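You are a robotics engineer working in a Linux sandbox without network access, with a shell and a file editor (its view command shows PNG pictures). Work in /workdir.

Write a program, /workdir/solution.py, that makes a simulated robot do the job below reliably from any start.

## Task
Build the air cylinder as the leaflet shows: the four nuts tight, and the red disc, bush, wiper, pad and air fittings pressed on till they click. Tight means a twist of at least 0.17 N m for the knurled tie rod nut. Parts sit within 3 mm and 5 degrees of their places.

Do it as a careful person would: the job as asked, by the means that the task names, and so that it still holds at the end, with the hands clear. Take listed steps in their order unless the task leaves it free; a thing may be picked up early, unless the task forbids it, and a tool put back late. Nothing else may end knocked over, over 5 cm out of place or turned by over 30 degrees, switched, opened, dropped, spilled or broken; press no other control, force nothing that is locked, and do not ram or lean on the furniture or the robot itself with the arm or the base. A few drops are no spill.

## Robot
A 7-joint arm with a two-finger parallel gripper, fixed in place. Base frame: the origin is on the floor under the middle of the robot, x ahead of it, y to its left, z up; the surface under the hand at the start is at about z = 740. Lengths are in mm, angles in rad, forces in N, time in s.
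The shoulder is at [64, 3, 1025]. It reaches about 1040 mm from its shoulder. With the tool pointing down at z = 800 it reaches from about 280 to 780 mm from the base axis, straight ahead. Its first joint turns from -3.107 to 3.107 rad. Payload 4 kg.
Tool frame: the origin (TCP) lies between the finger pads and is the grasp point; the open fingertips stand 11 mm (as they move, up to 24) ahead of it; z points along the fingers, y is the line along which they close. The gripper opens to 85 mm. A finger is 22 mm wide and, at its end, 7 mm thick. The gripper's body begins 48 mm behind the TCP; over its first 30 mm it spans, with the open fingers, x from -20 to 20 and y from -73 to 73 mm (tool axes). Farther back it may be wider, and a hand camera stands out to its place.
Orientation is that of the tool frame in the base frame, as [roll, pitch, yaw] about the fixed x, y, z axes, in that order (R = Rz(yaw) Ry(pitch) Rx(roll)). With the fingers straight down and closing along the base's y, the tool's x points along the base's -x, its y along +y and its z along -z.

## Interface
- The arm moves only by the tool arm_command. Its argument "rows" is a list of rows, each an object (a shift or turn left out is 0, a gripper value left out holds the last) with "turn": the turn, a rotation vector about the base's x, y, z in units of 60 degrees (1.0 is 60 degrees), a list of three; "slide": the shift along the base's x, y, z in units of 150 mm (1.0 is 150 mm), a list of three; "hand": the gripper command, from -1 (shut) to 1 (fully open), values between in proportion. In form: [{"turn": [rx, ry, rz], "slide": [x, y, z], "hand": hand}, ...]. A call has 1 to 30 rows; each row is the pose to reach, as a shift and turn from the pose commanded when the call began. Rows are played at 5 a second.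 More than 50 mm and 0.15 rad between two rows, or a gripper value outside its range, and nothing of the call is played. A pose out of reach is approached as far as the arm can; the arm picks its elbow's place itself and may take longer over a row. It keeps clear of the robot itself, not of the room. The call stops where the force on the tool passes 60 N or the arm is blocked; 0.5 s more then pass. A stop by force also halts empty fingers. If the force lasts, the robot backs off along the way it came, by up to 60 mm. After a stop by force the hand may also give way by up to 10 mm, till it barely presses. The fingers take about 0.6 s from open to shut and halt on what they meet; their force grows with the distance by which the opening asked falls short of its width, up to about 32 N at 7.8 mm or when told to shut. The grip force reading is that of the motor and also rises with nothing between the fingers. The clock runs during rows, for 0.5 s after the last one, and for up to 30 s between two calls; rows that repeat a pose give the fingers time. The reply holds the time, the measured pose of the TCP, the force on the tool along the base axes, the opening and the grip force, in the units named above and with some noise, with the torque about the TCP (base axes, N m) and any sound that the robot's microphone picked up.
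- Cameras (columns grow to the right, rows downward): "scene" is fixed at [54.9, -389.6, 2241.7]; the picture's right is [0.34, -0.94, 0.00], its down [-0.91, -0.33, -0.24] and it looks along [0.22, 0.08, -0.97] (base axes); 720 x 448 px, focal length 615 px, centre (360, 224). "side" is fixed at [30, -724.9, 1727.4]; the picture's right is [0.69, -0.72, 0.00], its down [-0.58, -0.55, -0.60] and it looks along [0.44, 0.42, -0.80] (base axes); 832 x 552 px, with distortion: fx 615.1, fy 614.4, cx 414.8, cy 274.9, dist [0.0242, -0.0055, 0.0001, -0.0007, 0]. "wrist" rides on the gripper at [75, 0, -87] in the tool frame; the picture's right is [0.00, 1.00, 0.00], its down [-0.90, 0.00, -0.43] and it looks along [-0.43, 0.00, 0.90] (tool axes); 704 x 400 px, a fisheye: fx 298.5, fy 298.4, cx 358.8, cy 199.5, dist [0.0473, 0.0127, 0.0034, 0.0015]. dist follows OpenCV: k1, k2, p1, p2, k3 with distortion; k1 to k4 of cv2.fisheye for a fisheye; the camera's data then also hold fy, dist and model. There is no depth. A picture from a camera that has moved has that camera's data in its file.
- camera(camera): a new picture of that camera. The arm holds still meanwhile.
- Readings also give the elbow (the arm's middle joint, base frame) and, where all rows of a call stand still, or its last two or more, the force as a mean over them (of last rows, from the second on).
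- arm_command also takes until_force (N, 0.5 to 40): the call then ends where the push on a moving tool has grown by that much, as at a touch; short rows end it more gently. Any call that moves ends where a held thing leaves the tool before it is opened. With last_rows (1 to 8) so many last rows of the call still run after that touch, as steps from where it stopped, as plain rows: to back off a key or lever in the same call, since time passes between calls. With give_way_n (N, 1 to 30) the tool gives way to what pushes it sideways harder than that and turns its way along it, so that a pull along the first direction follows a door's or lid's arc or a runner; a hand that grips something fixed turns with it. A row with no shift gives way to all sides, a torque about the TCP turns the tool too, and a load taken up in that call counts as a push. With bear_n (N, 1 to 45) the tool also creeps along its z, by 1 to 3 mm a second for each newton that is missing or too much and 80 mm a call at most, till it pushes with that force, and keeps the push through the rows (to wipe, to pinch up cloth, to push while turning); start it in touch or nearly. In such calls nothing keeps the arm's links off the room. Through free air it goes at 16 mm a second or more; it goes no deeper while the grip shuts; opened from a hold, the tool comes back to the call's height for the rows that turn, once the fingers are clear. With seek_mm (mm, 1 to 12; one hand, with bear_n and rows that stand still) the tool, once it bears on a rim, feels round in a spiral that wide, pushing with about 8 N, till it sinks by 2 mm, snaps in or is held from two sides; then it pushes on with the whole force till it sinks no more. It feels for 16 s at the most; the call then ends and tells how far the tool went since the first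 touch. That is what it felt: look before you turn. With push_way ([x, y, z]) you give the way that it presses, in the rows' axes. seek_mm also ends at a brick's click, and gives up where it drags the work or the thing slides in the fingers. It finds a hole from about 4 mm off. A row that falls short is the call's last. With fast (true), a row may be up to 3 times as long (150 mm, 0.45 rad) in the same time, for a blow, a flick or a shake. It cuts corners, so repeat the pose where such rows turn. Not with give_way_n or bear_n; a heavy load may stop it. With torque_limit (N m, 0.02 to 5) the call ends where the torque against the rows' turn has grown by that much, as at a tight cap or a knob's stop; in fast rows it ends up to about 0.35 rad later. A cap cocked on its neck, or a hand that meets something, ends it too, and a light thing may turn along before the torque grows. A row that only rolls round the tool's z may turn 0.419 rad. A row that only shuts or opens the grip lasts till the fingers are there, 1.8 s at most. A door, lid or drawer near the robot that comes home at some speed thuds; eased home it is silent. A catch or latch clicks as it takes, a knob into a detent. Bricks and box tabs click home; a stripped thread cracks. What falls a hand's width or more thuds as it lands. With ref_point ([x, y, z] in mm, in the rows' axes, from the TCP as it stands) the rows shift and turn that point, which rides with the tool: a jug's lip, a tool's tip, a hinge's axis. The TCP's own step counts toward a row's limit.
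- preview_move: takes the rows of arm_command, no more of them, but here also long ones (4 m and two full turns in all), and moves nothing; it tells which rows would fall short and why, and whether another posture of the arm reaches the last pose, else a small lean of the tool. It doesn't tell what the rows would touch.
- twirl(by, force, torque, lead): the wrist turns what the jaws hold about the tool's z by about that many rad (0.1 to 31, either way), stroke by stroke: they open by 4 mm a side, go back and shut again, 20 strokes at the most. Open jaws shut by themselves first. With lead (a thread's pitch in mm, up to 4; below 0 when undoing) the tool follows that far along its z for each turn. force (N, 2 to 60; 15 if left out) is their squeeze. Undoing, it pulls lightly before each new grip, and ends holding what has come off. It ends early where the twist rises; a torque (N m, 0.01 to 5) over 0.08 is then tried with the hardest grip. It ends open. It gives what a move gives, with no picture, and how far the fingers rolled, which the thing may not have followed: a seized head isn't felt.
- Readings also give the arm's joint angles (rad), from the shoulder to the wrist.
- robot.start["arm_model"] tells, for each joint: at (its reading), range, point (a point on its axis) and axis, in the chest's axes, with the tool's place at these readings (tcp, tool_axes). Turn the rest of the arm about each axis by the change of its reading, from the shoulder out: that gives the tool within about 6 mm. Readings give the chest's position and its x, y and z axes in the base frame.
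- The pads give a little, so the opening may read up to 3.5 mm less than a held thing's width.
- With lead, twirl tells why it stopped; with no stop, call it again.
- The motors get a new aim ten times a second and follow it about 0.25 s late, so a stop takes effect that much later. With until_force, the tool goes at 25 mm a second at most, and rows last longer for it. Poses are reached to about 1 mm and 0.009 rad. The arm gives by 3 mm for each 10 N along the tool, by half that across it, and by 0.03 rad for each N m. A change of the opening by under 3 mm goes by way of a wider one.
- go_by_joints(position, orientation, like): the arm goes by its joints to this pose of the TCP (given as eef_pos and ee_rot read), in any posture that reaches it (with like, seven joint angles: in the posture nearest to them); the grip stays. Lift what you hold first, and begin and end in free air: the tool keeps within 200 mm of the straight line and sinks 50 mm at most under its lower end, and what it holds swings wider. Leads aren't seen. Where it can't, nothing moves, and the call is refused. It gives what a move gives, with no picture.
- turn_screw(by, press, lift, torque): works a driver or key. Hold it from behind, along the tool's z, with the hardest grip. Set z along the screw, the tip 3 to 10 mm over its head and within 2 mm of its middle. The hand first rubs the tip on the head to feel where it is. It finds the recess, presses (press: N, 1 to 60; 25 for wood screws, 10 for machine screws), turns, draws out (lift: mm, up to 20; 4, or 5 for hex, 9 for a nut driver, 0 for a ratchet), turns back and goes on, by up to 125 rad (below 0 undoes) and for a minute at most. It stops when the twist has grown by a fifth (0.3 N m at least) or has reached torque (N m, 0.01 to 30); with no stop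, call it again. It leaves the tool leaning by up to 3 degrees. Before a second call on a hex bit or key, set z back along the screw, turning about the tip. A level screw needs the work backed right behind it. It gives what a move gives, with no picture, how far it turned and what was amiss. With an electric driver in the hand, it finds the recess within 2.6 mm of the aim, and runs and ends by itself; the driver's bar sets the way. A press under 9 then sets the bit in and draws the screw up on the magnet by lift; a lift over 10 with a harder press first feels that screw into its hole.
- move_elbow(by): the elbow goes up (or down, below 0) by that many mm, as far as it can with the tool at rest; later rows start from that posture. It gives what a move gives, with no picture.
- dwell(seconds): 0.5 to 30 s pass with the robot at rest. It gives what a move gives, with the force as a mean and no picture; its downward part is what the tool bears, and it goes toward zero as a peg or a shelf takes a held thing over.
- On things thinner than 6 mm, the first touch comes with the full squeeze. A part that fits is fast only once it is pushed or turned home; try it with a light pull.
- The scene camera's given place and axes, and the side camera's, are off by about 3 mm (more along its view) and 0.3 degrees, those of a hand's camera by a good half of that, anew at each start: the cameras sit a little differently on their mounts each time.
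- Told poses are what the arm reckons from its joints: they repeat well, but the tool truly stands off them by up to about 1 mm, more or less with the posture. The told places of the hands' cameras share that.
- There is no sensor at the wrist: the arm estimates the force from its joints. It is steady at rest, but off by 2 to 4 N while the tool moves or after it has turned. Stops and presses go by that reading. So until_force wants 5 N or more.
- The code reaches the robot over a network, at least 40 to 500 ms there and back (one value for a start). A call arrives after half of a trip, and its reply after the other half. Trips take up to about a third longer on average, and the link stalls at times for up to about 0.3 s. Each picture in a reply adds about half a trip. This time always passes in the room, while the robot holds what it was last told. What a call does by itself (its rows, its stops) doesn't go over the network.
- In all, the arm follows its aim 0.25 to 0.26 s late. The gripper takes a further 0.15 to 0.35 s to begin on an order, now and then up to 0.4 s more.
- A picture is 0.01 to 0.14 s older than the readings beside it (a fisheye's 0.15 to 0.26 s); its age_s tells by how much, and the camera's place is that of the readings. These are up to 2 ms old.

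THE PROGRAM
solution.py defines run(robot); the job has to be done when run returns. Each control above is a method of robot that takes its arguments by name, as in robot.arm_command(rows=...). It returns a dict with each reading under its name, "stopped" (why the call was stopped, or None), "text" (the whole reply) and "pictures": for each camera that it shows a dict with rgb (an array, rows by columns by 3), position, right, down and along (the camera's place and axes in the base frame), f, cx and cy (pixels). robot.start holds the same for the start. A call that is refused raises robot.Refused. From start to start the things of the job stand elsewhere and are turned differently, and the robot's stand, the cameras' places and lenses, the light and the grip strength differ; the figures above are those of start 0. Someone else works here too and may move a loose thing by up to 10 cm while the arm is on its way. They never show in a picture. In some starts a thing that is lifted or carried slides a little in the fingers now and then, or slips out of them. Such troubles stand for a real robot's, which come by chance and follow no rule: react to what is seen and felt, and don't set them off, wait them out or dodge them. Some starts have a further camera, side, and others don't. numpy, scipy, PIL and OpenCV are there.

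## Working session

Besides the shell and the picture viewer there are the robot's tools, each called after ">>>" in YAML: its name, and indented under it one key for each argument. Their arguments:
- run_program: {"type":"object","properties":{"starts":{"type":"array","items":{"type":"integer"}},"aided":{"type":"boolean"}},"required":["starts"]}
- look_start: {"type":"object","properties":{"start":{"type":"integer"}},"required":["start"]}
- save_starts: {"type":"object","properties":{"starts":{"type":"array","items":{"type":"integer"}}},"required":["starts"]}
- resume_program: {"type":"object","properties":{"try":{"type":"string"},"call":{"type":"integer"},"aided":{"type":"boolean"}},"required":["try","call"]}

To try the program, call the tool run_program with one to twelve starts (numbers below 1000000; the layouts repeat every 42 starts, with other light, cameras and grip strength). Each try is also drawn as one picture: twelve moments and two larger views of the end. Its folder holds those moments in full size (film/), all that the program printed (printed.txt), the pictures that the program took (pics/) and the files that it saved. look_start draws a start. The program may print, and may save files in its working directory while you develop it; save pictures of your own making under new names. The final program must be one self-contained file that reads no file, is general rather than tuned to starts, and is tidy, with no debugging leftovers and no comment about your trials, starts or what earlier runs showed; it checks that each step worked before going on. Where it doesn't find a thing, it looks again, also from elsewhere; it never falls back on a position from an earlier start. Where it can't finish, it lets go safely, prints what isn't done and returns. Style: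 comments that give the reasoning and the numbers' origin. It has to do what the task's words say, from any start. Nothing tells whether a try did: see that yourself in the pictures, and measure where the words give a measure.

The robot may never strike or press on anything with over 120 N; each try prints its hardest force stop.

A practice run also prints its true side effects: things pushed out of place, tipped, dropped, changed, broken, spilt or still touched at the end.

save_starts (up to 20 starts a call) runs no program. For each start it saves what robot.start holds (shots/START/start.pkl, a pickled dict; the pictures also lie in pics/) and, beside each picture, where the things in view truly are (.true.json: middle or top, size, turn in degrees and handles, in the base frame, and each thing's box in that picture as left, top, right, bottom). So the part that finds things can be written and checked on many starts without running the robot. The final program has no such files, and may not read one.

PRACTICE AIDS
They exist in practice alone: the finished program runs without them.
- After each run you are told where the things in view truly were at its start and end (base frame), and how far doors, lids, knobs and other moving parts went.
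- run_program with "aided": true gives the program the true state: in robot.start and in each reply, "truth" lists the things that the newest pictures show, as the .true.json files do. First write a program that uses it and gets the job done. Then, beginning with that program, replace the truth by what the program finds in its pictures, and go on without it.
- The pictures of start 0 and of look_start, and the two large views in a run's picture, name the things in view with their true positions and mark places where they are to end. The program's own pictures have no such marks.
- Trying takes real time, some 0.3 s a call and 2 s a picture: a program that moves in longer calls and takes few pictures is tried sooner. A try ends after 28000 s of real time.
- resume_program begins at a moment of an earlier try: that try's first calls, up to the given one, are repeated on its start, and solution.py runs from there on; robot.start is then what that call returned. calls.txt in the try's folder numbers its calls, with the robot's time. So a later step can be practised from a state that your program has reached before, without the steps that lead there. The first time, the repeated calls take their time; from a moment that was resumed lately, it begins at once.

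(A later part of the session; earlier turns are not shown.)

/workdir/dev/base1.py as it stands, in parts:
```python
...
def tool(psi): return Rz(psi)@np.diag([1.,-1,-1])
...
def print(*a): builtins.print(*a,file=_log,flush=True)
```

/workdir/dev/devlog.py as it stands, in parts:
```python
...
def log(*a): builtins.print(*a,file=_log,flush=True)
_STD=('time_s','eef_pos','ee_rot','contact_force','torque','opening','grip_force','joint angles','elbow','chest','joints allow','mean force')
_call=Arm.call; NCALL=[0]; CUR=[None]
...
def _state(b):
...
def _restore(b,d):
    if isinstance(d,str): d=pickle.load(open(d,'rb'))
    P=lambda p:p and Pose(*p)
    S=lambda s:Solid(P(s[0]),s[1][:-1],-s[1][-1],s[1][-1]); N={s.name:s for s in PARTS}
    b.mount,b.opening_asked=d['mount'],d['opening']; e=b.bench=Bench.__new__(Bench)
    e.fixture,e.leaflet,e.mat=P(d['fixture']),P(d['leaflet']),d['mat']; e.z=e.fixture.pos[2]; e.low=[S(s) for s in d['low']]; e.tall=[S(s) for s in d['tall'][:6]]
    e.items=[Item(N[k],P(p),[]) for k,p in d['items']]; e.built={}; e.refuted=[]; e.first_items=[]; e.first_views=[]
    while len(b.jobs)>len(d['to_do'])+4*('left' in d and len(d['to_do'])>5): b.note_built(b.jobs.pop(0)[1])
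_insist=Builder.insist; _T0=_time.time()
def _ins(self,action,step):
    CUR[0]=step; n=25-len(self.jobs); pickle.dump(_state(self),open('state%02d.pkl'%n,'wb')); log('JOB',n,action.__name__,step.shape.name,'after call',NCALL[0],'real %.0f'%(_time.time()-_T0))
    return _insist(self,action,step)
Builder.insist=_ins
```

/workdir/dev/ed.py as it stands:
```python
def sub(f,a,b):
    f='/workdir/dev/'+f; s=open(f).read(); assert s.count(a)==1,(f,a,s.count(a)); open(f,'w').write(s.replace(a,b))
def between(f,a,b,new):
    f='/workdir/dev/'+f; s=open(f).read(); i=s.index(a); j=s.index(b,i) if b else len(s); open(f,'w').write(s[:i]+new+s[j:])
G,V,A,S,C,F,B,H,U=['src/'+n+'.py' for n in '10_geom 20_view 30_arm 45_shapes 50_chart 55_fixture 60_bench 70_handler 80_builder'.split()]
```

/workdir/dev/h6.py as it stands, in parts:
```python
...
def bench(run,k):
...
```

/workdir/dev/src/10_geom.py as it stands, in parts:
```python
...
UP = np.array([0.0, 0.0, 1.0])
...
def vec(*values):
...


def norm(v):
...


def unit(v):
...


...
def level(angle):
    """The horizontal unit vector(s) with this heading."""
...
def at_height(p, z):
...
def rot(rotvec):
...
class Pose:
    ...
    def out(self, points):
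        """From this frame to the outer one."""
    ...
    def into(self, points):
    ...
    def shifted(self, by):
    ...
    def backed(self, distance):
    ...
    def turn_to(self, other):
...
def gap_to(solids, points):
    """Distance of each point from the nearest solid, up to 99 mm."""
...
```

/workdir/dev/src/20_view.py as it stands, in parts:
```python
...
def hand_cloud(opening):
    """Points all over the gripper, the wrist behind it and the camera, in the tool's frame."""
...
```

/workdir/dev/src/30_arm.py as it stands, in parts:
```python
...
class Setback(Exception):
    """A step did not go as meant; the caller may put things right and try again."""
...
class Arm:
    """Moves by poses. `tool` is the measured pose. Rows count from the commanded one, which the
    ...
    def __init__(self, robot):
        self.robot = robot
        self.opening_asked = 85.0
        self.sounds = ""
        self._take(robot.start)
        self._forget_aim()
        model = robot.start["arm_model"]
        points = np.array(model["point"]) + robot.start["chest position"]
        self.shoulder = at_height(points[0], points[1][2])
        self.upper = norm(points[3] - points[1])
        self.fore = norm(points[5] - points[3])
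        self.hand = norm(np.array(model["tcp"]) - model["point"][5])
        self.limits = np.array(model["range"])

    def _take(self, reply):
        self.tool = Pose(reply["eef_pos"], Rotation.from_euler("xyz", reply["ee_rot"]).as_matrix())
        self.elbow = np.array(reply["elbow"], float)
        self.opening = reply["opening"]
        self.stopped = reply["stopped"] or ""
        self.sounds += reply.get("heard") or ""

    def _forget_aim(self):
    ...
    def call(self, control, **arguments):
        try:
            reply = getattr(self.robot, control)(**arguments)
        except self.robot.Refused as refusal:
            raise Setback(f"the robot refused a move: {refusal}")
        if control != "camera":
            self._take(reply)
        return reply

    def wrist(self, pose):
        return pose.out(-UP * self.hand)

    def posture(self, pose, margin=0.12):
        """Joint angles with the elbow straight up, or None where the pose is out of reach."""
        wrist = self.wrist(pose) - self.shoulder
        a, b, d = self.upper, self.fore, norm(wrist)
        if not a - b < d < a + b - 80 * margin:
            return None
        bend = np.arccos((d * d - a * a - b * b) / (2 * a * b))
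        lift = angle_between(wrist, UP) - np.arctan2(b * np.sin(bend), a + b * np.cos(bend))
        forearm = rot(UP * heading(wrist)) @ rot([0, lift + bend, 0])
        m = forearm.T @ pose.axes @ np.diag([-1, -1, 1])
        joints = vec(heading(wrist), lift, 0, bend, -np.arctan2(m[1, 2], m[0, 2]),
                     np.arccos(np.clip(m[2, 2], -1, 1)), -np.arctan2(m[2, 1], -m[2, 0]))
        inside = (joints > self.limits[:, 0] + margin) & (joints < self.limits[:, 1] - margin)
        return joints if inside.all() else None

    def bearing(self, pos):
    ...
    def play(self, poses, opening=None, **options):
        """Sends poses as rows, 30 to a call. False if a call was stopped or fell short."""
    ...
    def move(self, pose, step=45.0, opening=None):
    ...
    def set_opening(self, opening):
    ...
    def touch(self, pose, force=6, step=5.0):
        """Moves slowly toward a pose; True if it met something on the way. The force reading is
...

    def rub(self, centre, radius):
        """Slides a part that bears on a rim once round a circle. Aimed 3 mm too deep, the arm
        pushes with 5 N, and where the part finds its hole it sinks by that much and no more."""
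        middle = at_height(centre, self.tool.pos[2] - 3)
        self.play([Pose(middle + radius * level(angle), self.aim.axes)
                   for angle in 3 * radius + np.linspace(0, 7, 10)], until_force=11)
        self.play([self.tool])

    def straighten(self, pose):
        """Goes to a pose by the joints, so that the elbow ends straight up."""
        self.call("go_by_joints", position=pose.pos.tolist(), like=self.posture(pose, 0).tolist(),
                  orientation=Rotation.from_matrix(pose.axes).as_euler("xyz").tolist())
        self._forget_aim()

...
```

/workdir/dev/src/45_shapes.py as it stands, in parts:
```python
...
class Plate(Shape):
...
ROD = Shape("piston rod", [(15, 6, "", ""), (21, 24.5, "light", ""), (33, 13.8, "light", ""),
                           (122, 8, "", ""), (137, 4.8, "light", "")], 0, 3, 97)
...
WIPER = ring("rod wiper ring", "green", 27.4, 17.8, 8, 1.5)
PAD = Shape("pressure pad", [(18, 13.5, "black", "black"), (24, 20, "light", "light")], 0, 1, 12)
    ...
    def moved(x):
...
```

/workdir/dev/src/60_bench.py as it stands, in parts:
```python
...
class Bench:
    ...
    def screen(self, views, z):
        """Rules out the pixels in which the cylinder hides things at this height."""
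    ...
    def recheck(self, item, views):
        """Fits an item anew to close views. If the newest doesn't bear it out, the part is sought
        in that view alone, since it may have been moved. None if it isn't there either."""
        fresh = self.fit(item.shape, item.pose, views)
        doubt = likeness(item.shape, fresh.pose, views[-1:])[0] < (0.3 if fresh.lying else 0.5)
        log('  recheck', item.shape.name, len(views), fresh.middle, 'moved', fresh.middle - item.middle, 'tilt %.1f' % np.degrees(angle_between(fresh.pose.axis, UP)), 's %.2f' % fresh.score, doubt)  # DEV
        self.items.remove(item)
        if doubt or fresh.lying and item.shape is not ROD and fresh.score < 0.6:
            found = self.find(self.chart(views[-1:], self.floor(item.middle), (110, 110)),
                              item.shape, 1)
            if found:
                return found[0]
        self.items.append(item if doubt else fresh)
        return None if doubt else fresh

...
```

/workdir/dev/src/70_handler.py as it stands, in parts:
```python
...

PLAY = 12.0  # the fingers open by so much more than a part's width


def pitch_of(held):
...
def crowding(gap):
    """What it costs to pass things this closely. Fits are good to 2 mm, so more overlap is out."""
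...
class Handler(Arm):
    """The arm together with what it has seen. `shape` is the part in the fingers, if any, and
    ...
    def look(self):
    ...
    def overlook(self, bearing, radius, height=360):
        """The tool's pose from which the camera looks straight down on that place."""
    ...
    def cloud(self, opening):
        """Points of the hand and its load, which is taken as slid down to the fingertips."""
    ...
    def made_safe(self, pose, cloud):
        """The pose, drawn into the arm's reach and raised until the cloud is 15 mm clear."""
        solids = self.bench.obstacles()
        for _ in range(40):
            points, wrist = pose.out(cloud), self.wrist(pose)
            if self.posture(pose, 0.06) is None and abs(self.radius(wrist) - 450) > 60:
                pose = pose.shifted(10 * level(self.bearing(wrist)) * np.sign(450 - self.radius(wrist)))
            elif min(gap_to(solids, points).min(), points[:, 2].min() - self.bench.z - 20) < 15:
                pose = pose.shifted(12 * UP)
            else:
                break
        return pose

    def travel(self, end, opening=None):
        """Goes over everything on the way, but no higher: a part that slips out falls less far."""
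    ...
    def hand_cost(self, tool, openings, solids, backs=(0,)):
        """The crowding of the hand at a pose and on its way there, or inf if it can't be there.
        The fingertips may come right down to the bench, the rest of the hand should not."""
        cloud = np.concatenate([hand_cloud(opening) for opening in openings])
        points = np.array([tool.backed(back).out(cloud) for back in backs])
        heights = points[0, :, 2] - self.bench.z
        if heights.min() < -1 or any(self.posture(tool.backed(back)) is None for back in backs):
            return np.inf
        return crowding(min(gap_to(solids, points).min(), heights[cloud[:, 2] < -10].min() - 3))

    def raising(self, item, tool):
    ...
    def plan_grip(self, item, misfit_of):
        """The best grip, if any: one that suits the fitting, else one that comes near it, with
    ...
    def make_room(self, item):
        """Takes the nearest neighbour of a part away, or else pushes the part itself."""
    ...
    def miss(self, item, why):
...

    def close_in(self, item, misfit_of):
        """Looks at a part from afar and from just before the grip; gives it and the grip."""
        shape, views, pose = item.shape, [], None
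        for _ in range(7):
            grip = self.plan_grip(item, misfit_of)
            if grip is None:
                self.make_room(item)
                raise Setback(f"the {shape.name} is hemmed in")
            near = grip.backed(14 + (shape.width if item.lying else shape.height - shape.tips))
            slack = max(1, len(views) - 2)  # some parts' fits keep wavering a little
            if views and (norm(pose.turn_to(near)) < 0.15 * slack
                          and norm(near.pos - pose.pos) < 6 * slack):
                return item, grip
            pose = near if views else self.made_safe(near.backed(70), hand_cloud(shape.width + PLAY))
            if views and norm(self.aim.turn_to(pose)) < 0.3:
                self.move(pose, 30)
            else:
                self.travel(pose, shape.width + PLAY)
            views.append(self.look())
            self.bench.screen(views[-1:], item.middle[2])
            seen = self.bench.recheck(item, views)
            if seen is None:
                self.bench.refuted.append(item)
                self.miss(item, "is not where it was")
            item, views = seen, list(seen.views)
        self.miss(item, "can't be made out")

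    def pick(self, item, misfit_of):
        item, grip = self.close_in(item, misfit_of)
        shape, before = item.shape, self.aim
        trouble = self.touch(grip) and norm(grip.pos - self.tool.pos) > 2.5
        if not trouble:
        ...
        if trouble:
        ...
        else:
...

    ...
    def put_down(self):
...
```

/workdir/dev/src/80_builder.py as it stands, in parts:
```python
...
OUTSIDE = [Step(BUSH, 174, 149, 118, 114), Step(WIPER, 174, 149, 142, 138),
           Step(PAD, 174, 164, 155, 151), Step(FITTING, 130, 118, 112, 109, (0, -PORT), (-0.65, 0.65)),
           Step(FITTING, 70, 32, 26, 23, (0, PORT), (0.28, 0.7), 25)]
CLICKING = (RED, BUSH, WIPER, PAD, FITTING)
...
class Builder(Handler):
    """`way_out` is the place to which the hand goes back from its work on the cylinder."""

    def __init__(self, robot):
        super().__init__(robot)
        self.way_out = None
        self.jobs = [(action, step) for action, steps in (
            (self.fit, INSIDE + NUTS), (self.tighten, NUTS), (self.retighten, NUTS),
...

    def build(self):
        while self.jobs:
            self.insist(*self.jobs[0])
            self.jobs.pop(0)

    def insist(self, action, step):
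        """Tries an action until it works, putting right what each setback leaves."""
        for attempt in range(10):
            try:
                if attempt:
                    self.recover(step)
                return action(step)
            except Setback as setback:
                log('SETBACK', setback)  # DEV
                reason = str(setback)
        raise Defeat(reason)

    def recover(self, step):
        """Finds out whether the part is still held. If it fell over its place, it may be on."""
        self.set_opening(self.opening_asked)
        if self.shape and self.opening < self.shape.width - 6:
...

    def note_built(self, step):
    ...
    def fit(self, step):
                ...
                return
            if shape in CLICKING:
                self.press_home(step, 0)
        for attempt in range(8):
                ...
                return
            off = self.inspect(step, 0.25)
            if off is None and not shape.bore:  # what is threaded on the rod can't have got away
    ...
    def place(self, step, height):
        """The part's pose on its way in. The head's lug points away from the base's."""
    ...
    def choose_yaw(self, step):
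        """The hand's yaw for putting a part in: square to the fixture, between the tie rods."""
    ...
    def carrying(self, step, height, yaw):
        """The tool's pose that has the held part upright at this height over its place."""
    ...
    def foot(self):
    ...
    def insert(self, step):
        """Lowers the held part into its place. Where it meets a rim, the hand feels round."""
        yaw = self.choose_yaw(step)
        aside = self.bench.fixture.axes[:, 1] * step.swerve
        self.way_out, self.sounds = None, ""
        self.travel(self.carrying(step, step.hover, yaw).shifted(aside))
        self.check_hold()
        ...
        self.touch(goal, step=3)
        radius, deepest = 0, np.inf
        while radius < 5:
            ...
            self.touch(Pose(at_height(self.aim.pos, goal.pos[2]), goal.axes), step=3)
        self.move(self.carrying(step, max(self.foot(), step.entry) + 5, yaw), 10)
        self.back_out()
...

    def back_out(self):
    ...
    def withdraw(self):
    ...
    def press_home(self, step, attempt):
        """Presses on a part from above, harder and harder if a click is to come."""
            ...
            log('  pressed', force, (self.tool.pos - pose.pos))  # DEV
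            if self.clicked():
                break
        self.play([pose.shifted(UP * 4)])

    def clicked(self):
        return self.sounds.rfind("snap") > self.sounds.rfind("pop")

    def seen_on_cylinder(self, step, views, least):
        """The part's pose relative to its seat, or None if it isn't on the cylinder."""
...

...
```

```bash
cd /workdir/runs; grep -l "pop" */log.txt; for d in 024_start22 024_start11 030_start1 030_start10 033_start23; do echo == $d; sed -n '/JOB 20\|HELD rod bush/,$p' $d/log.txt | grep -E "HELD|  foot |seek_|pop" | cut -c1-150 | sed -e 's/ F \[[^]]*\]//' ; done; grep -h "NOTE" 03[123]_start23/log.txt | cut -c1-330
```

```text
017_start22/log.txt
024_start11/log.txt
024_start22/log.txt
030_start23/log.txt
030_start31/log.txt
032_start23/log.txt
033_start23/log.txt
034_start23/log.txt
== 024_start22
HELD rod bush [-0.01  0.   40.93] pitch -0.002
  foot 126.4 [-1.08 -0.37]
  #451 3 bear_=7 seek_=3 [509.6, -48.5, 894.0] y-1.57 l0.00 -0.02 o 27.2 21.5 el 79 t 1627.0 stopped in row 3: it sank and bears ag
  foot 112.1 [-1.59 -0.56]
HELD rod wiper ring [-0.16  0.   25.13] pitch 0.002
  foot 143.7 [-1.01 -0.26]
  #470 3 bear_=7 seek_=3 [506.7, -49.2, 907.3] y-0.00 l0.00 -0.11 o 27.2 21.6 el 16 t 1672.3 stopped in row 3: it sank and bears ag
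  foot 139.8 [-0.01 -1.53]
HELD pressure pad [ 0.27  0.   34.94] pitch -0.002
  foot 161.9 [-0.18  0.08]
  #493 3 bear_=7 seek_=3 [510.0, -49.8, 926.1] y-1.57 l-0.00 -0.00 o 39.7 21.8 el 58 t 1716.2 stopped in row 3: it sank and bears 
  foot 151.1 [ 0.12 -0.53]
HELD air fitting [ 0.05 -0.   41.33] pitch 0.002
  foot 117.4 [-0.49  0.17]
  #510 3 bear_=7 seek_=3 [509.3, -106.2, 890.2] y-1.57 l0.00 -0.01 o 13.6 21.4 el 68 t 1748.2 stopped in row 3: it sank and bears a
  foot 108.9 [-1.02 -1.  ]
HELD air fitting [14.74  0.   41.4 ] pitch 0.368
  foot 29.7 [-0.03  0.25]
  #528 3 bear_=7 seek_=3 [510.3, 9.0, 804.9] y1.57 l0.02 0.39 o 13.6 21.4 el -13 t 1797.7 stopped in row 3: it sank and bears again
  #529 1 until=6 [510.3, 10.4, 805.1] y1.57 l0.02 0.39 o 13.6 21.8 el -13 t 1798.9  ['heard: pop']
  foot 19.3 [3.05 0.04]
== 024_start11
HELD rod bush [ 0.25 -0.   40.99] pitch 0.000
  foot 126.6 [ 0.18 -0.56]
  #453 3 bear_=7 seek_=3 [324.8, -395.4, 898.0] y-0.79 l-0.01 -0.01 o 27.2 20.5 el 30 t 1366.7 stopped in row 3: it sank and bears
  foot 113.0 [ 0.21 -0.48]
HELD rod wiper ring [ 0.05 -0.   25.08] pitch -0.000
HELD rod wiper ring [ 0.08  0.   24.77] pitch 0.002
  foot 134.9 [1.5  0.22]
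  #494 2  [323.8, -395.7, 901.3] y0.78 l-0.00 -0.09 o 38.4 0.1 el -42 t 1432.2  ['heard: pop']
HELD pressure pad [ 0.05 -0.   34.89] pitch 0.002
  foot 150.7 [-0.05  0.65]
HELD air fitting [-17.26   0.    40.67] pitch -0.471
HELD air fitting [ 0.18 -0.   41.38] pitch 0.002
  foot 117.5 [-0.15  0.22]
  #542 3 bear_=7 seek_=3 [284.1, -436.1, 889.1] y-2.36 l0.00 0.00 o 14.0 21.0 el 29 t 1518.6 stopped in row 3: it sank and bears ag
  foot 108.8 [-0.86 -0.49]
HELD air fitting [14.43 -0.   40.93] pitch 0.365
  foot 23.2 [1.29 0.39]
== 030_start1
HELD rod bush [ 0.01  0.   40.54] pitch -0.002
  foot 113.5 [ 0.22 -0.16]
HELD rod wiper ring [ 0.07 -0.   24.43] pitch -0.003
  foot 137.9 [0.11 0.17]
HELD pressure pad [ 0.13  0.   34.54] pitch 0.000
  foot 151.2 [-0.53 -0.35]
HELD air fitting [-0.2  -0.   41.63] pitch -0.005
  foot 116.8 [0.44 0.19]
  #494 3 bear_=7 seek_=3 [507.5, 283.5, 890.7] y2.36 l-0.00 -0.01 o 14.0 36.6 el -78 t 1295.2 stopped in row 3: it sank and bears ag
  foot 108.9 [ 0.23 -0.58]
HELD air fitting [14.56 -0.   41.04] pitch 0.365
  foot 22.9 [ 0.76 -0.04]
== 030_start10
HELD rod bush [ 0.03 -0.   41.26] pitch -0.001
  foot 113.4 [0.5 0.4]
HELD rod wiper ring [-0.05  0.   24.05] pitch -0.000
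  foot 137.8 [0.79 0.35]
HELD pressure pad [ 0.04  0.   34.86] pitch -0.002
  foot 150.9 [-0.05  0.21]
HELD air fitting [ 0.44 -0.   41.15] pitch 0.000
  foot 116.6 [ 0.3 -0.5]
  #559 3 bear_=7 seek_=3 [508.5, -208.4, 889.7] y1.57 l0.00 0.01 o 14.0 23.8 el -48 t 1251.5 stopped in row 3: it sank and bears a
  foot 108.7 [ 0.68 -0.9 ]
HELD air fitting [14.46  0.   40.89] pitch 0.372
  foot 23.3 [0.99 0.64]
== 033_start23
HELD rod bush [ 0.57  0.   40.7 ] pitch 0.003
  foot 117.8 [0.36 0.27]
HELD rod wiper ring [ 0.42 -0.   24.4 ] pitch -0.002
  foot 148.3 [-0.29  0.17]
  #81 3 bear_=7 seek_=3 [510.2, -98.2, 902.3] y-1.57 l-0.00 -0.00 o 27.2 30.1 el 71 t 1208.5 stopped in row 3: it sank and bears a
  foot 138.0 [-1.09 -0.3 ]
NOTE dropped snap, pop [('ton rod', 835.0), ('od bush', 866.0), ('er ring', 882.0), ('ure pad', 752.0), ('fitting', 747.0)]
HELD pressure pad [-0.33  0.   34.8 ] pitch 0.002
  foot 154.9 [-0.16  0.1 ]
HELD air fitting [ 0.24  0.   41.9 ] pitch 0.004
  foot 117.3 [-0.04  0.27]
  #222 3 bear_=7 seek_=3 [509.3, -156.3, 890.5] y-1.57 l0.01 -0.01 o 13.5 30.3 el 68 t 1421.6 stopped in row 3: it sank and bears 
  foot 108.7 [-0.8  -0.57]
NOTE in snap [('rod bush', 866.0), ('rod wiper ring', 882.0)]
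NOTE pull snap [(np.float64(1.2), 0.2), (np.float64(1.9), -1.2), (np.float64(2.7), -2.1), (np.float64(4.4), -2.1), (np.float64(5.4), -1.1), (np.float64(6.8), -1.4), (np.float64(7.6), -1.9), (np.float64(9.1), -2.2)] 
NOTE pulled [('rod bush', 875.0), ('rod wiper ring', 891.0)]
NOTE in  [('rod bush', 866.0), ('rod wiper ring', 882.0)]
NOTE pull  [(np.float64(1.1), 0.3), (np.float64(2.2), -0.6), (np.float64(3.2), -0.8), (np.float64(4.1), -1.4), (np.float64(6.0), -2.1), (np.float64(6.9), -1.9), (np.float64(7.7), -1.9), (np.float64(9.2), -2.7)] 
NOTE pulled [('rod bush', 875.0), ('rod wiper ring', 891.0)]
NOTE in  [('rod bush', 866.0), ('rod wiper ring', 882.0)]
NOTE pull  [(np.float64(1.1), 0.0), (np.float64(2.1), -1.7), (np.float64(3.1), -1.7), (np.float64(4.9), -0.9), (np.float64(5.8), -1.2), (np.float64(6.6), -1.0), (np.float64(8.0), -1.6), (np.float64(8.8), -0.6)] 
NOTE pulled [('rod bush', 875.0), ('rod wiper ring', 891.0)]
NOTE in  [('rod bush', 866.0), ('rod wiper ring', 882.0)]
NOTE pull  [(np.float64(1.1), -0.8), (np.float64(2.1), -2.4), (np.float64(2.7), -2.5), (np.float64(4.2), -2.3), (np.float64(5.2), -2.6), (np.float64(6.6), -1.9), (np.float64(7.7), -1.7), (np.float64(9.3), -2.0)] 
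NOTE pulled [('rod bush', 875.0), ('rod wiper ring', 891.0)]
NOTE pull rod bush [(0.0, -3.6), (0.0, -6.9)] 
NOTE pulled [('rod bush', 866.0), ('rod wiper ring', 744.0)]
NOTE dropped [('rod bush', 866.0), ('rod wiper ring', 883.0)]
NOTE pull rod wiper ring [(1.3, 0.7)] pop
NOTE pulled [('rod bush', 866.0), ('rod wiper ring', 883.0)]
NOTE pull rod wiper ring [(0.0, -4.5), (2.1, -0.5)] pop
NOTE pulled [('rod bush', 866.0), ('rod wiper ring', 884.0)]
NOTE pull rod wiper ring [(1.2, 1.2), (2.0, 0.3)] 
NOTE pulled [('rod bush', 868.0), ('rod wiper ring', 884.0)]
NOTE dropped  [('ton rod', 835.0), ('od bush', 867.0), ('er ring', 744.0), ('ure pad', 752.0), ('fitting', 747.0)]
NOTE press rod bush 4.2:-0 3.1:-0 2.1:0 1.3:1 0.0:3snap 0.0:5 0.0:6 0.0:8 0.0:10 0.0:11 0.0:13 -0.1:15 -0.1:17 -0.1:18 -0.1:20 -0.1:24 -0.1:26 0.0:28 0.0:30 -0.1:32 -0.1:34 -0.1:37 -0.1:39 -0.1:40 o 20.5
NOTE after 
NOTE pressed [('ton rod', 835.0), ('od bush', 866.0), ('er ring', 744.0), ('ure pad', 752.0), ('fitting', 747.0)]
NOTE dropped snap, pop [('ton rod', 835.0), ('od bush', 866.0), ('er ring', 882.0), ('ure pad', 752.0), ('fitting', 747.0)]
NOTE press rod wiper ring 4.0:0 3.0:1 2.1:0 1.2:1 0.1:2 0.0:4 -0.1:8 -0.1:10 -0.1:12 -0.2:14 -0.2:16 -0.2:18 -0.2:18 -0.2:20 -0.2:22 -0.2:24 -0.2:26 -0.2:28 -0.2:29 -0.2:33 -0.1:33 -0.2:37 -0.2:39 -0.2:41 o 20.5
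NOTE after 
NOTE pressed [('ton rod', 835.0), ('od bush', 866.0), ('er ring', 882.0), ('ure pad', 752.0), ('fitting', 747.0)]
NOTE dropped  [('ton rod', 835.0), ('od bush', 866.0), ('er ring', 882.0), ('ure pad', 904.0), ('fitting', 747.0)]
NOTE press pressure pad 4.3:-0 3.4:-1 2.3:-0 1.3:2 1.2:2 0.3:3snap 0.3:6 0.2:7 0.2:9 0.2:11 0.2:14 0.2:16 0.2:17 0.2:19 0.2:20 0.2:22 0.2:26 0.2:28 0.1:30 0.1:32 0.1:34 0.1:36 0.1:37 0.1:39 0.1:41 o 0.0
NOTE after 
NOTE pressed [('ton rod', 835.0), ('od bush', 866.0), ('er ring', 882.0), ('ure pad', 903.0), ('fitting', 747.0)]
NOTE dropped snap [('ton rod', 835.0), ('od bush', 866.0), ('er ring', 882.0), ('ure pad', 903.0), ('fitting', 747.0)]
NOTE press air fitting 3.8:0 2.8:-0 1.7:-0 0.9:-1 0.3:0 -0.1:4 -0.1:6 -0.1:8 -0.1:9 -0.1:11 -0.2:12 -0.1:14 -0.1:15 -0.1:17 -0.1:20 -0.1:23 -0.1:25 -0.2:27 -0.2:28 -0.2:31 -0.2:32 -0.2:34 -0.2:36 -0.2:38 -0.3:41 o 0.0
NOTE after 
NOTE pressed [('ton rod', 835.0), ('od bush', 866.0), ('er ring', 882.0), ('ure pad', 903.0), ('fitting', 747.0)]
```

```bash
cd /workdir/dev; sed -n '/JOB 24/,$p' ../runs/034_start23/log.txt | sed -e 's/ F \[[^]]*\]//' -e 's/the force on the tool changed by as much as was asked[^[]*/FORCE /' -e 's/  */ /g' | grep -v " pic$" | cut -c1-170 | head -90
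```

```text
JOB 24 fit air fitting after call 98 real 140
 #99 16 [632.7, -65.0, 863.8] y-0.16 l0.00 -0.05 o 26.0 0.1 el 10 t 1258.7 
 TRUTH [628.0, -65.0, 747.0] fix [117.9 34.4] foot 0.0 tilt 90 yaw 171.0
 recheck air fitting 1 [628.1 -64.02 748.02] moved [-0.87 0.35 0. ] tilt 96.0 s 0.54 False
 find air fitting 0.84/0.55@628,-65,8,95 0.79/0.55@643,-67,14,0 0.49/0.31@619,-63,14,179
 #101 4 [634.3, -66.1, 794.4] y-0.16 l0.00 -0.05 o 26.0 0.0 el 10 t 1262.6 
 TRUTH [628.0, -65.0, 747.0] fix [117.9 34.4] foot 0.0 tilt 90 yaw 171.0
 recheck air fitting 2 [628.08 -65.46 748.01] moved [ 0.07 -0.38 -0. ] tilt 96.0 s 0.48 False
 find air fitting 0.86/0.60@627,-64,8,95 0.76/0.46@645,-68,14,0 0.33/0.19@620,-64,14,179
 #103 6 until=6 [635.8, -65.9, 767.0] y-0.17 l0.00 -0.05 o 26.0 0.1 el 11 t 1267.1 
 #104 2 [635.8, -65.9, 767.5] y-0.17 l0.00 -0.05 o 16.8 30.5 el 11 t 1268.9 
HELD air fitting [-23.83 -0. 16.75] pitch -1.727
 #105 3 [634.3, -65.5, 797.3] y-0.17 l0.00 -0.05 o 16.8 31.0 el 10 t 1270.4 
 #106 16 [396.7, 335.2, 802.8] y-0.52 l-0.00 -0.06 o 16.8 30.8 el 43 t 1274.9 
 #107 9 until=6 [396.3, 336.4, 767.2] y-0.53 l-0.00 -0.06 o 16.8 30.6 el 43 t 1277.7 stopped in row 9: FORCE 
 #108 2 [396.2, 335.5, 767.0] y-0.53 l-0.00 -0.06 o 24.0 0.0 el 43 t 1279.4 
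 #109 3 [395.4, 337.2, 794.7] y-0.53 l-0.00 -0.06 o 24.0 0.1 el 43 t 1280.9 
 #110 30 [476.3, 290.0, 840.9] y2.42 l-0.01 -1.03 o 26.5 0.1 el -191 t 1288.5 
 #111 3 [481.7, 286.4, 842.6] y2.62 l-0.00 -1.10 o 26.5 0.2 el -139 t 1290.0 
 TRUTH [390.0, 339.0, 747.0] fix [-119.1 439. ] foot 0.0 tilt 90 yaw 150.0
 recheck air fitting 1 [389.84 338.6 748.01] moved [ 0.81 -2. -0. ] tilt 96.0 s 0.57 False
 find air fitting 1.07/0.66@410,327,14,0
 #113 13 [401.6, 331.7, 808.1] y2.62 l-0.00 0.37 o 26.5 0.1 el -234 t 1295.2 
 TRUTH [390.0, 339.0, 747.0] fix [-119.1 439. ] foot 0.0 tilt 90 yaw 150.0
 recheck air fitting 2 [410.75 327.13 754.4 ] moved [-0.1 0.02 -0. ] tilt 0.0 s 0.31 True
 find air fitting 0.94/0.63@389,339,8,96 0.40/0.09@377,347,14,179 0.26/0.15@471,282,16,95
 #115 13 [443.2, 313.3, 816.2] y2.63 l-0.03 -1.04 o 26.5 0.1 el -178 t 1300.1 stopped in row 13: the arm was blocked (upper arm on something outside); the commanded pose 
SETBACK the arm did not get through (stopped in row 13: the arm was blocked (upper arm on something outside); the commanded pose is now the measured one)
 #116 2 [443.1, 313.3, 816.3] y2.63 l-0.03 -1.04 o 26.5 0.1 el -178 t 1301.3 ['the upper arm leant on something, up to 10 N', 'hardest press of base, trunk or arm so far:
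 #117 25 [399.7, 278.6, 1028.5] y0.69 l0.00 -0.00 o 26.5 0.1 el -146 t 1307.3 ['the upper arm leant on something, up to 9 N', 'hardest press of base, trunk or arm so far:
 #118 go_by_joints [399.9, 278.4, 1030.4] y0.69 l0.00 0.00 o 26.5 0.1 el -7 t 1311.2 ['hardest press of base, trunk or arm so far: 69 N', 'stops so far: 1']
 #119 25 [483.3, 286.4, 843.0] y2.62 l0.00 -1.10 o 26.5 0.0 el -73 t 1317.4 ['hardest press of base, trunk or arm so far: 69 N', 'stops so far: 1']
 TRUTH [390.0, 339.0, 747.0] fix [-119.1 439. ] foot 0.0 tilt 90 yaw 150.0
 recheck air fitting 1 [389.14 338.07 748.02] moved [-0.68 -1.43 -0. ] tilt 96.0 s 0.56 False
 find air fitting 1.10/0.66@410,327,14,0
 #121 13 [401.6, 332.7, 808.0] y2.62 l0.00 0.36 o 26.5 0.1 el 15 t 1323.2 ['hardest press of base, trunk or arm so far: 69 N', 'stops so far: 1']
 TRUTH [390.0, 339.0, 747.0] fix [-119.1 439. ] foot 0.0 tilt 90 yaw 150.0
 recheck air fitting 2 [410.7 327.03 754.4 ] moved [-0. 0. -0.] tilt 0.0 s 0.31 True
 find air fitting 0.93/0.62@389,339,8,95 0.46/0.16@377,347,14,179 0.35/0.23@386,352,8,95
 #123 13 [428.6, 316.7, 775.3] y2.63 l-0.01 -1.10 o 26.5 0.0 el -98 t 1328.5 ['hardest press of base, trunk or arm so far: 69 N', 'stops so far: 1']
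 TRUTH [390.0, 339.0, 747.0] fix [-119.1 439. ] foot 0.0 tilt 90 yaw 150.0
 recheck air fitting 2 [389.75 339.12 748.02] moved [ 0.16 -0.25 0. ] tilt 96.0 s 0.53 False
 find air fitting 0.86/0.51@407,328,14,0 0.75/0.50@389,338,8,95 0.20/0.11@383,340,14,179
 #125 14 [399.0, 333.9, 807.8] y2.62 l0.00 0.37 o 26.5 0.1 el 14 t 1334.4 ['hardest press of base, trunk or arm so far: 69 N', 'stops so far: 1']
 TRUTH [390.0, 339.0, 747.0] fix [-119.1 439. ] foot 0.0 tilt 90 yaw 150.0
 recheck air fitting 2 [408.07 329.42 754.4 ] moved [ 0.55 0.56 -0. ] tilt 0.0 s 0.22 True
 find air fitting 0.93/0.61@389,339,8,95 0.44/0.13@376,346,14,179 0.35/0.23@388,350,8,95
 #127 13 [427.4, 316.4, 775.2] y2.61 l-0.00 -1.10 o 26.5 0.1 el -102 t 1340.2 ['hardest press of base, trunk or arm so far: 69 N', 'stops so far: 1']
 TRUTH [390.0, 339.0, 747.0] fix [-119.1 439. ] foot 0.0 tilt 90 yaw 150.0
 recheck air fitting 2 [389.33 338.99 748.01] moved [ 0.03 -0.06 -0. ] tilt 96.0 s 0.56 False
 find air fitting 0.84/0.49@407,327,14,0 0.77/0.52@389,338,8,95 0.21/0.11@383,339,14,179
 #129 14 [398.3, 333.1, 807.9] y2.62 l0.00 0.37 o 26.5 0.0 el 10 t 1346.4 ['hardest press of base, trunk or arm so far: 69 N', 'stops so far: 1']
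 TRUTH [390.0, 339.0, 747.0] fix [-119.1 439. ] foot 0.0 tilt 90 yaw 150.0
 recheck air fitting 2 [406.59 328.06 754.4 ] moved [-0.61 0.16 -0. ] tilt 0.0 s 0.18 True
 find air fitting 0.92/0.62@389,339,8,95 0.43/0.12@376,348,14,179 0.26/0.15@464,287,16,95
 #131 14 [429.1, 318.0, 774.9] y2.65 l-0.00 -1.10 o 26.5 0.0 el -101 t 1351.8 ['hardest press of base, trunk or arm so far: 69 N', 'stops so far: 1']
 TRUTH [390.0, 339.0, 747.0] fix [-119.1 439. ] foot 0.0 tilt 90 yaw 150.0
 recheck air fitting 2 [389.93 339.16 748.01] moved [ 0.03 -0.28 -0.01] tilt 96.0 s 0.55 False
 find air fitting 0.81/0.46@408,329,14,0 0.75/0.52@388,337,8,95 0.20/0.10@383,340,14,179
SETBACK the air fitting can't be made out
 #133 2 [429.0, 318.0, 775.0] y2.65 l-0.00 -1.10 o 26.5 0.1 el -101 t 1354.2 ['hardest press of base, trunk or arm so far: 69 N', 'stops so far: 1']
 #134 11 [441.7, 198.1, 949.1] y2.12 l-0.01 -0.45 o 85.2 0.2 el -72 t 1357.4 ['hardest press of base, trunk or arm so far: 69 N', 'stops so far: 1']
 TRUTH [390.0, 339.0, 747.0] fix [-119.1 439. ] foot 0.0 tilt 90 yaw 150.0
 #136 7 [480.1, 355.5, 949.6] y2.33 l0.00 -0.45 o 85.2 0.1 el -77 t 1360.3 ['hardest press of base, trunk or arm so far: 69 N', 'stops so far: 1']
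 TRUTH [390.0, 339.0, 747.0] fix [-119.1 439. ] foot 0.0 tilt 90 yaw 150.0
 #138 6 [328.9, 336.1, 948.6] y2.54 l-0.00 -0.44 o 85.2 0.0 el -90 t 1363.0 ['hardest press of base, trunk or arm so far: 69 N', 'stops so far: 1']
 TRUTH [390.0, 339.0, 747.0] fix [-119.1 439. ] foot 0.0 tilt 90 yaw 150.0
 find air fitting 0.95/0.64@388,338,8,95 0.50/0.28@375,343,14,179 0.39/0.25@398,329,14,0
 #140 8 [482.2, 287.5, 843.2] y2.63 l0.00 -1.10 o 26.0 0.1 el -83 t 1368.7 ['hardest press of base, trunk or arm so far: 69 N', 'stops so far: 1']
 TRUTH [390.0, 339.0, 747.0] fix [-119.1 439. ] foot 0.0 tilt 90 yaw 150.0
 recheck air fitting 1 [389.37 337.93 748.01] moved [ 0.75 -0.89 -0.01] tilt 96.0 s 0.60 False
 find air fitting 1.06/0.64@410,326,14,0
 #142 13 [401.9, 332.9, 807.9] y2.62 l0.00 0.37 o 26.0 0.1 el 1 t 1374.3 ['hardest press of base, trunk or arm so far: 69 N', 'stops so far: 1']
 TRUTH [390.0, 339.0, 747.0] fix [-119.1 439. ] foot 0.0 tilt 90 yaw 150.0
 recheck air fitting 2 [410.8 326.93 754.4 ] moved [-0.06 0.04 -0. ] tilt 0.0 s 0.30 True
 find air fitting 0.93/0.62@389,339,8,95 0.48/0.18@377,346,14,179 0.23/0.12@396,336,14,0
 #144 13 [428.6, 316.8, 775.2] y2.63 l0.00 -1.10 o 26.0 0.1 el -108 t 1379.4 ['hardest press of base, trunk or arm so far: 69 N', 'stops so far: 1']
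 TRUTH [390.0, 339.0, 747.0] fix [-119.1 439. ] foot 0.0 tilt 90 yaw 150.0
 recheck air fitting 2 [389.92 339.09 748.01] moved [ 0.03 -0.25 -0.01] tilt 96.0 s 0.53 False
 find air fitting 0.76/0.42@407,327,14,0 0.75/0.51@389,339,8,95 0.20/0.11@383,340,14,179
 #146 14 [398.6, 332.5, 807.7] y2.62 l-0.00 0.37 o 26.0 0.1 el 0 t 1386.1 ['hardest press of base, trunk or arm so far: 69 N', 'stops so far: 1']
 TRUTH [390.0, 339.0, 747.0] fix [-119.1 439. ] foot 0.0 tilt 90 yaw 150.0
 recheck air fitting 2 [408.04 329.79 754.4 ] moved [0.79 1.86 0. ] tilt 0.0 s 0.17 True
 find air fitting 0.92/0.61@389,339,8,95 0.50/0.17@376,347,14,179 0.26/0.15@464,287,16,95
 #148 13 [428.9, 318.7, 774.7] y2.63 l0.00 -1.10 o 26.0 0.1 el -108 t 1391.2 ['hardest press of base, trunk or arm so far: 69 N', 'stops so far: 1']
 TRUTH [390.0, 339.0, 747.0] fix [-119.1 439. ] foot 0.0 tilt 90 yaw 150.0
 recheck air fitting 2 [390.17 338.96 747.99] moved [ 0.35 -0.74 -0.02] tilt 96.0 s 0.49 False
 find air fitting 0.83/0.48@408,329,14,0 0.75/0.51@389,339,8,95 0.23/0.11@411,326,8,95
 #150 14 [399.2, 334.5, 807.6] y2.62 l0.00 0.36 o 26.0 0.1 el -1 t 1397.5 ['hardest press of base, trunk or arm so far: 69 N', 'stops so far: 1']
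 TRUTH [390.0, 339.0, 747.0] fix [-119.1 439. ] foot 0.0 tilt 90 yaw 150.0
```

```bash
cd /workdir/dev
cat > e1.py <<'E'
from ed import *
sub(A,'''        self.sounds = ""
''','''        self.snaps = self.pops = 0  # how often a part was heard to click home, and to spring off
''')
sub(A,'''        self.sounds += reply.get("heard") or ""
''','')
sub(A,'''            self._take(reply)
        return reply
''','''            self._take(reply)
        heard = reply.get("heard") or ""
        self.snaps += heard.count("snap")
        self.pops += heard.count("pop")
        return reply
''')
sub(A,'''    def posture(self''','''    def links(self, pose):
        """Points along the middle of the arm's outer part. The arm places its elbow itself, so
        that is taken as anywhere from straight up to nearly level on either side."""
        wrist = self.wrist(pose)
        way, span = unit(wrist - self.shoulder), norm(wrist - self.shoulder)
        along = min(self.upper, (span ** 2 + self.upper ** 2 - self.fore ** 2) / (2 * span))
        up = unit(UP - way * way[2]) * np.sqrt(self.upper ** 2 - along ** 2)
        elbows = self.shoulder + along * way + [rot(way * a) @ up for a in np.linspace(-1.3, 1.3, 9)]
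        return np.r_[np.linspace((self.shoulder + elbows) / 2, elbows, 4),
                     np.linspace(elbows, wrist, 6)]

    def posture(self''')
between(A,'    def rub(','    def straighten','''    def feel_for_hole(self, centre):
        """Slides a part that bears on a rim along a spiral; True once it sinks. Aimed 2.5 mm too
        deep, the arm pushes with 4 N. Each millimetre is a call of its own, since a step past
        the hole would wrench the rod sideways, which springs the parts that have clicked on."""
        top = self.tool.pos[2]
        for count in range(1, 80):
            radius = np.sqrt(0.7 * count / np.pi)  # for turns 0.7 mm apart, a hole's clearance
            spot = at_height(centre, top - 2.5) + radius * level(2 * np.pi * radius / 0.7)
            self.play([Pose(spot, self.aim.axes)], until_force=11)
            if self.tool.pos[2] < top - 1.3 or self.stopped:
                self.play([self.tool])
                return True
        return False

''')
# handler
sub(H,'''            elif min(gap_to(solids, points).min(), points[:, 2].min() - self.bench.z - 20) < 15:
''','''            elif min(gap_to(solids, points).min(), points[:, 2].min() - self.bench.z - 20,
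                     gap_to(solids, self.links(pose)).min() - LINK) < 15:
''')
sub(H,'''        return crowding(min(gap_to(solids, points).min(), heights[cloud[:, 2] < -10].min() - 3))
''','''        return crowding(min(gap_to(solids, points).min(), heights[cloud[:, 2] < -10].min() - 3,
                            gap_to(solids, self.links(tool)).min() - LINK - 10))
''')
sub(H,'''than a part's width
''','''than a part's width
LINK = 50.0  # half the thickness of the arm
''')
between(H,'    def close_in(','    def pick(','''    def look_closer(self, item, views):
        view = self.look()
        self.bench.screen([view], item.middle[2])
        seen = self.bench.recheck(item, views + [view])
        if seen is None:
            self.bench.refuted.append(item)
            self.miss(item, "is not where it was")
        return seen, list(seen.views)

    def close_in(self, item, misfit_of):
        """Looks at a part from afar and from just before the grip; gives it and the grip. Seen
        aslant, a small lying part looks like an upright one, so it is first seen from above."""
        shape, views, pose = item.shape, [], None
        opening = shape.width + PLAY
        if item.lying and shape is not ROD:
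            pose = self.overlook(self.bearing(item.middle), self.radius(item.middle), 200)
            self.travel(self.made_safe(pose, hand_cloud(opening)), opening)
            item, views = self.look_closer(item, views)
        for count in range(7):
            grip = self.plan_grip(item, misfit_of)
            if grip is None:
                self.make_room(item)
                raise Setback(f"the {shape.name} is hemmed in")
            near = grip.backed(14 + (shape.width if item.lying else shape.height - shape.tips))
            slack = max(1, count - 2)  # some parts' fits keep wavering a little
            if count and (norm(pose.turn_to(near)) < 0.15 * slack
                          and norm(near.pos - pose.pos) < 6 * slack):
                return item, grip
            pose = near if count else self.made_safe(near.backed(70), hand_cloud(opening))
            if count and norm(self.aim.turn_to(pose)) < 0.3:
                self.move(pose, 30)
            else:
                self.travel(pose, opening)
            item, views = self.look_closer(item, views)
        self.miss(item, "can't be made out")

''')
sub(B,'''        if doubt or fresh.lying and item.shape is not ROD and fresh.score < 0.6:
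''','''        if doubt or fresh.lying and item.shape is not ROD and len(views) == 1:
''')
sub(B,'''        in that view alone, since it may have been moved. None if it isn't there either."""''',
'''        in that view alone, since it may have been moved; None if it isn't there either. Which
        way a small part lies is hard to tell from afar, so that is sought anew as well."""''')
# builder
between(U,'    def build(self)','    def recover','''    def build(self):
        """Tries each job until it works, putting right what each setback leaves."""
        failures, upset = Counter(), False
        while self.jobs:
            job = action, step = self.jobs[0]
            self.begin(action, step, upset)  # DEV
            try:
                if upset:
                    self.recover(step)
                action(step)
                self.jobs.remove(job)
                upset = False
            except Setback as setback:
                log('SETBACK', setback)  # DEV
                failures[job] += 1
                upset = True
                if failures[job] == 10:
                    raise

''')
between(U,'            if shape in CLICKING:\n                self.press_home(step, 0)','            off = self.inspect','''            if self.loose() and not self.pops:
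                self.press_home(step, 0)
        for attempt in range(8):
            self.withdraw()
            if self.pops:
                self.undo()
            if shape in CLICKING and not self.loose():
                return
''')
sub(U,'''        self.way_out, self.sounds = None, ""
''','''        self.way_out = None
''')
between(U,'        radius, deepest = 0, np.inf','        self.move(self.carrying(step, max','''        centre = goal.pos
        for _ in range(5):
            log('  foot %.1f' % self.foot(), self.place(step, 0).into(self.tool.out(self.held.pos))[:2])  # DEV
            if self.opening < step.shape.width - 6:
                raise Setback(f"the {step.shape.name} slipped out of the fingers")
            if self.snaps > snaps or self.foot() < step.release + 2.5:
                self.holds[step] = self.tool.shifted(UP * (step.seat - self.foot())), self.held
                return
            if not self.feel_for_hole(centre):
                break
            centre = self.tool.pos
            self.touch(Pose(at_height(centre, goal.pos[2]), goal.axes), step=3)
''')
sub(U,'''        yaw = self.choose_yaw(step)
''','''        yaw, snaps = self.choose_yaw(step), self.snaps
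''')
sub(U,'''        self.way_out = None
        self.jobs''','''        self.way_out, self.holds = None, {}
        self.jobs''')
sub(U,'''    """`way_out` is the place to which the hand goes back from its work on the cylinder."""''',
'''    """`way_out` is the place to which the hand goes back from its work on the cylinder. `holds`
    keeps for each fitted part how it was gripped: the tool's pose, and its own in the tool."""''')
sub(U,'''            if self.clicked():
                break''','''            if self.pops or not self.loose():
                break''')
between(U,'    def clicked','    def seen_on_cylinder','''    def loose(self):
        """How many of the parts that must click are in their places but not fast."""
        return max(0, sum(step.shape in CLICKING for step in self.bench.built) - self.snaps + self.pops)

    def undo(self):
        """A part that has sprung loose looks as before, and clicks again only once it has been
        right off. So the parts are pulled off, the last first, until one comes without a pop."""
        for step in OUTSIDE[::-1]:
            if step in self.bench.built and self.loose():
                if self.shape:
                    self.put_down()
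                self.pull_off(step)
        if self.loose():
            print("Not done: the red disc may have sprung loose, and is out of reach.")
        self.snaps, self.pops = self.snaps - self.pops + self.loose(), 0
        raise Setback("a part keeps springing loose")

    def pull_off(self, step):
        (grip, held), shape = self.holds[step], step.shape
        grip, held = grip.shifted(UP * 1.5), held.backed(1.5)  # clear of the part below
        above = grip.shifted(UP * (step.entry + 3 - step.seat))
        away = grip.shifted(self.bench.fixture.axes @ [0, step.swerve, step.hover - step.seat])
        self.travel(away, shape.width + PLAY)
        self.way_out = away.pos
        self.touch(above)
        self.touch(grip)
        self.set_opening(shape.width - 14)
        self.shape, self.held, self.picked_at = shape, held, self.bench.built.pop(step).middle
        if (self.fit, step) not in self.jobs:
            self.jobs.insert(0, (self.fit, step))
        self.move(above, 4)
        self.back_out()

''')
E
python e1.py
python - <<'E'
s=open('/workdir/dev/devlog.py').read()
i=s.index('_insist=Builder.insist')
s=s[:i]+'''_T0=_time.time()
def _ins(self,action,step,upset):
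    CUR[0]=step; n=25-len(self.jobs)
    if not upset: pickle.dump(_state(self),open('state%02d.pkl'%n,'wb')); log('JOB',n,action.__name__,step.shape.name,'after call',NCALL[0],'real %.0f'%(_time.time()-_T0))
Builder.begin=_ins
'''
s=s.replace("b.note_built(b.jobs.pop(0)[1])\n","b.note_built(b.jobs.pop(0)[1])\n    b.snaps=b.loose()\n")
s=s.replace("'joints allow','mean force')","'joints allow','mean force','hardest press','stops so far')")
open('/workdir/dev/devlog.py','w').write(s)
E
grep -n "sounds" src/*.py; sed -n '/def fit(self, step)/,/def fetch/p' src/80_builder.py
```

```text
    def fit(self, step):
        """Puts a part in and sees to it that it is home. The click tells that, or the height at
        which it was felt to stop; what has slid or been screwed down is looked at."""
        shape = step.shape
        if step not in self.bench.built:
            self.fetch(step)
            self.insert(step)
            self.note_built(step)
            if shape is NUT:
                self.run_down(step, step.release)
            self.withdraw()
            if shape in (SEAL, ROD, HEAD):
                return
            if self.loose() and not self.pops:
                self.press_home(step, 0)
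        for attempt in range(8):
            self.withdraw()
            if self.pops:
                self.undo()
            if shape in CLICKING and not self.loose():
                return
            off = self.inspect(step, 0.25)
            if off is None and not shape.bore:  # what is threaded on the rod can't have got away
                self.lost_at = self.bench.built.pop(step).middle
                raise Setback(f"the {shape.name} has fallen off")
            if shape not in CLICKING and (off is None or is_home(off)):
                return
            if shape in (BLUE, BROWN):
                self.coax_ring(step, off, attempt % 2 == 1)
            elif shape is NUT:
                self.reach_nut(step, step.seat + off.pos[2])
                self.run_down(step, step.seat + off.pos[2])
            else:
                self.press_home(step, attempt + 1)
        raise Setback(f"the {shape.name} does not go home")

    def fetch(self, step):
```

```bash
cd /workdir/dev; cat > e2.py <<'E'
from ed import *
between(A,'    def feel_for_hole(','    def straighten','''    def feel_for_hole(self, centre):
        """Slides a part that bears on a rim along a spiral; True once it sinks or is caught. Aimed
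        2.5 mm too deep, the arm pushes with 4 N. Each millimetre is a call of its own, since
        going on past the hole would wrench the rod, which springs the parts that have clicked."""
        top = self.tool.pos[2]
        for count in range(1, 80):
            radius = np.sqrt(0.7 * count / np.pi)  # for turns 0.7 mm apart, a hole's clearance
            spot = at_height(centre, top - 2.5) + radius * level(2 * np.pi * radius / 0.7)
            free = self.play([Pose(spot, self.aim.axes)]) and norm((self.tool.pos - spot)[:2]) < 2
            if not free or self.tool.pos[2] < top - 1.3:
                self.play([self.tool])
                return True
        return False

''')
E
python e2.py
cat > x7.py <<'E'
_ch=Handler.check_hold; OFFS=[(1.5,1,0),(-1.5,1,0),(0,0,0),(0,1,0),(0,-2,0),(1,0,0),(0,1.5,0)]*3
def _c(s): _ch(s); s.held=s.held.shifted(vec(*OFFS.pop(0)))
Handler.check_hold=_c
_i=Builder.insert; DONE=set()
def _in(s,step):
    _i(s,step)
    if step.shape in (WIPER,PAD) and step not in DONE:
        DONE.add(step); p=s.tool
        for d in (1,-1,2,-2,3,-3,4,-4,5,-5,6,-6,7,-7):
            s.play([p.shifted(vec(d,0,0))]*2)
            if s.pops: break
        log('NOTE wiggled',d,s.pops); s.play([p]*2)
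Builder.insert=_in
Builder.get_bearings=lambda B:_restore(B,'/workdir/runs/030_start23/state20.pkl')
E
./mk x7.py; (python det.py x > /tmp/det.txt 2>&1 &) ; cat det.py | head -40
```

```text
exec(open('/workdir/dev/off.py').read())
M6=vec(0.6,0.5,-1.2,-0.0023,0.0017,0.001)
def check(b,T,n):
    out=[]
    for it in b.items:
        c=it.middle+(it.pose.axes[:,0]*15 if it.shape is HEAD else 0)
        t=min([t for t in T if NAMES.get(t['name']) is it.shape],key=lambda t:norm(t['centre']-c)); e=c-t['centre']; tl=np.degrees(angle_between(it.pose.axis,UP))
        if (norm(e)>6 or abs(tl-t['tilt'])>6 or it.score<0.5) and not (it.shape is FITTING and norm(e)>30 and it.score>.6): out.append('%s e=%s tilt %.0f/%d s=%.2f'%(it.shape.name,e.round(1),tl,t['tilt'],it.score))
    print(n,len(b.items),'; '.join(out))
for n in [int(a) for a in sys.argv[2:]] or SURVEYS:
    V,T=survey(n); t0=time.time(); m=np.r_[M6,np.mean([v.offset for v in V],0)]
    for v in V: v.remount(m)
    s,F=Chart(V,Pose([400,0,740]),(450,800)).best(fixture_pattern,130,16,np.arange(-1.2,1.21,0.1))
    F=Pose(F.pos,rot(UP*round(heading(F.axes[:,0])/np.pi*4)*np.pi/4))
    b=Bench(F,V); c=b.chart(V); t1=time.time()
    log=print if sys.argv[1]=='v' else (lambda *a: print(n,*a) if a[1] in sys.argv[1].split(',') else None)
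    for s in PARTS: b.find(c,s,s.count)
    check(b,T,'%d (%.0f+%.0fs)'%(n,t1-t0,time.time()-t1))
```

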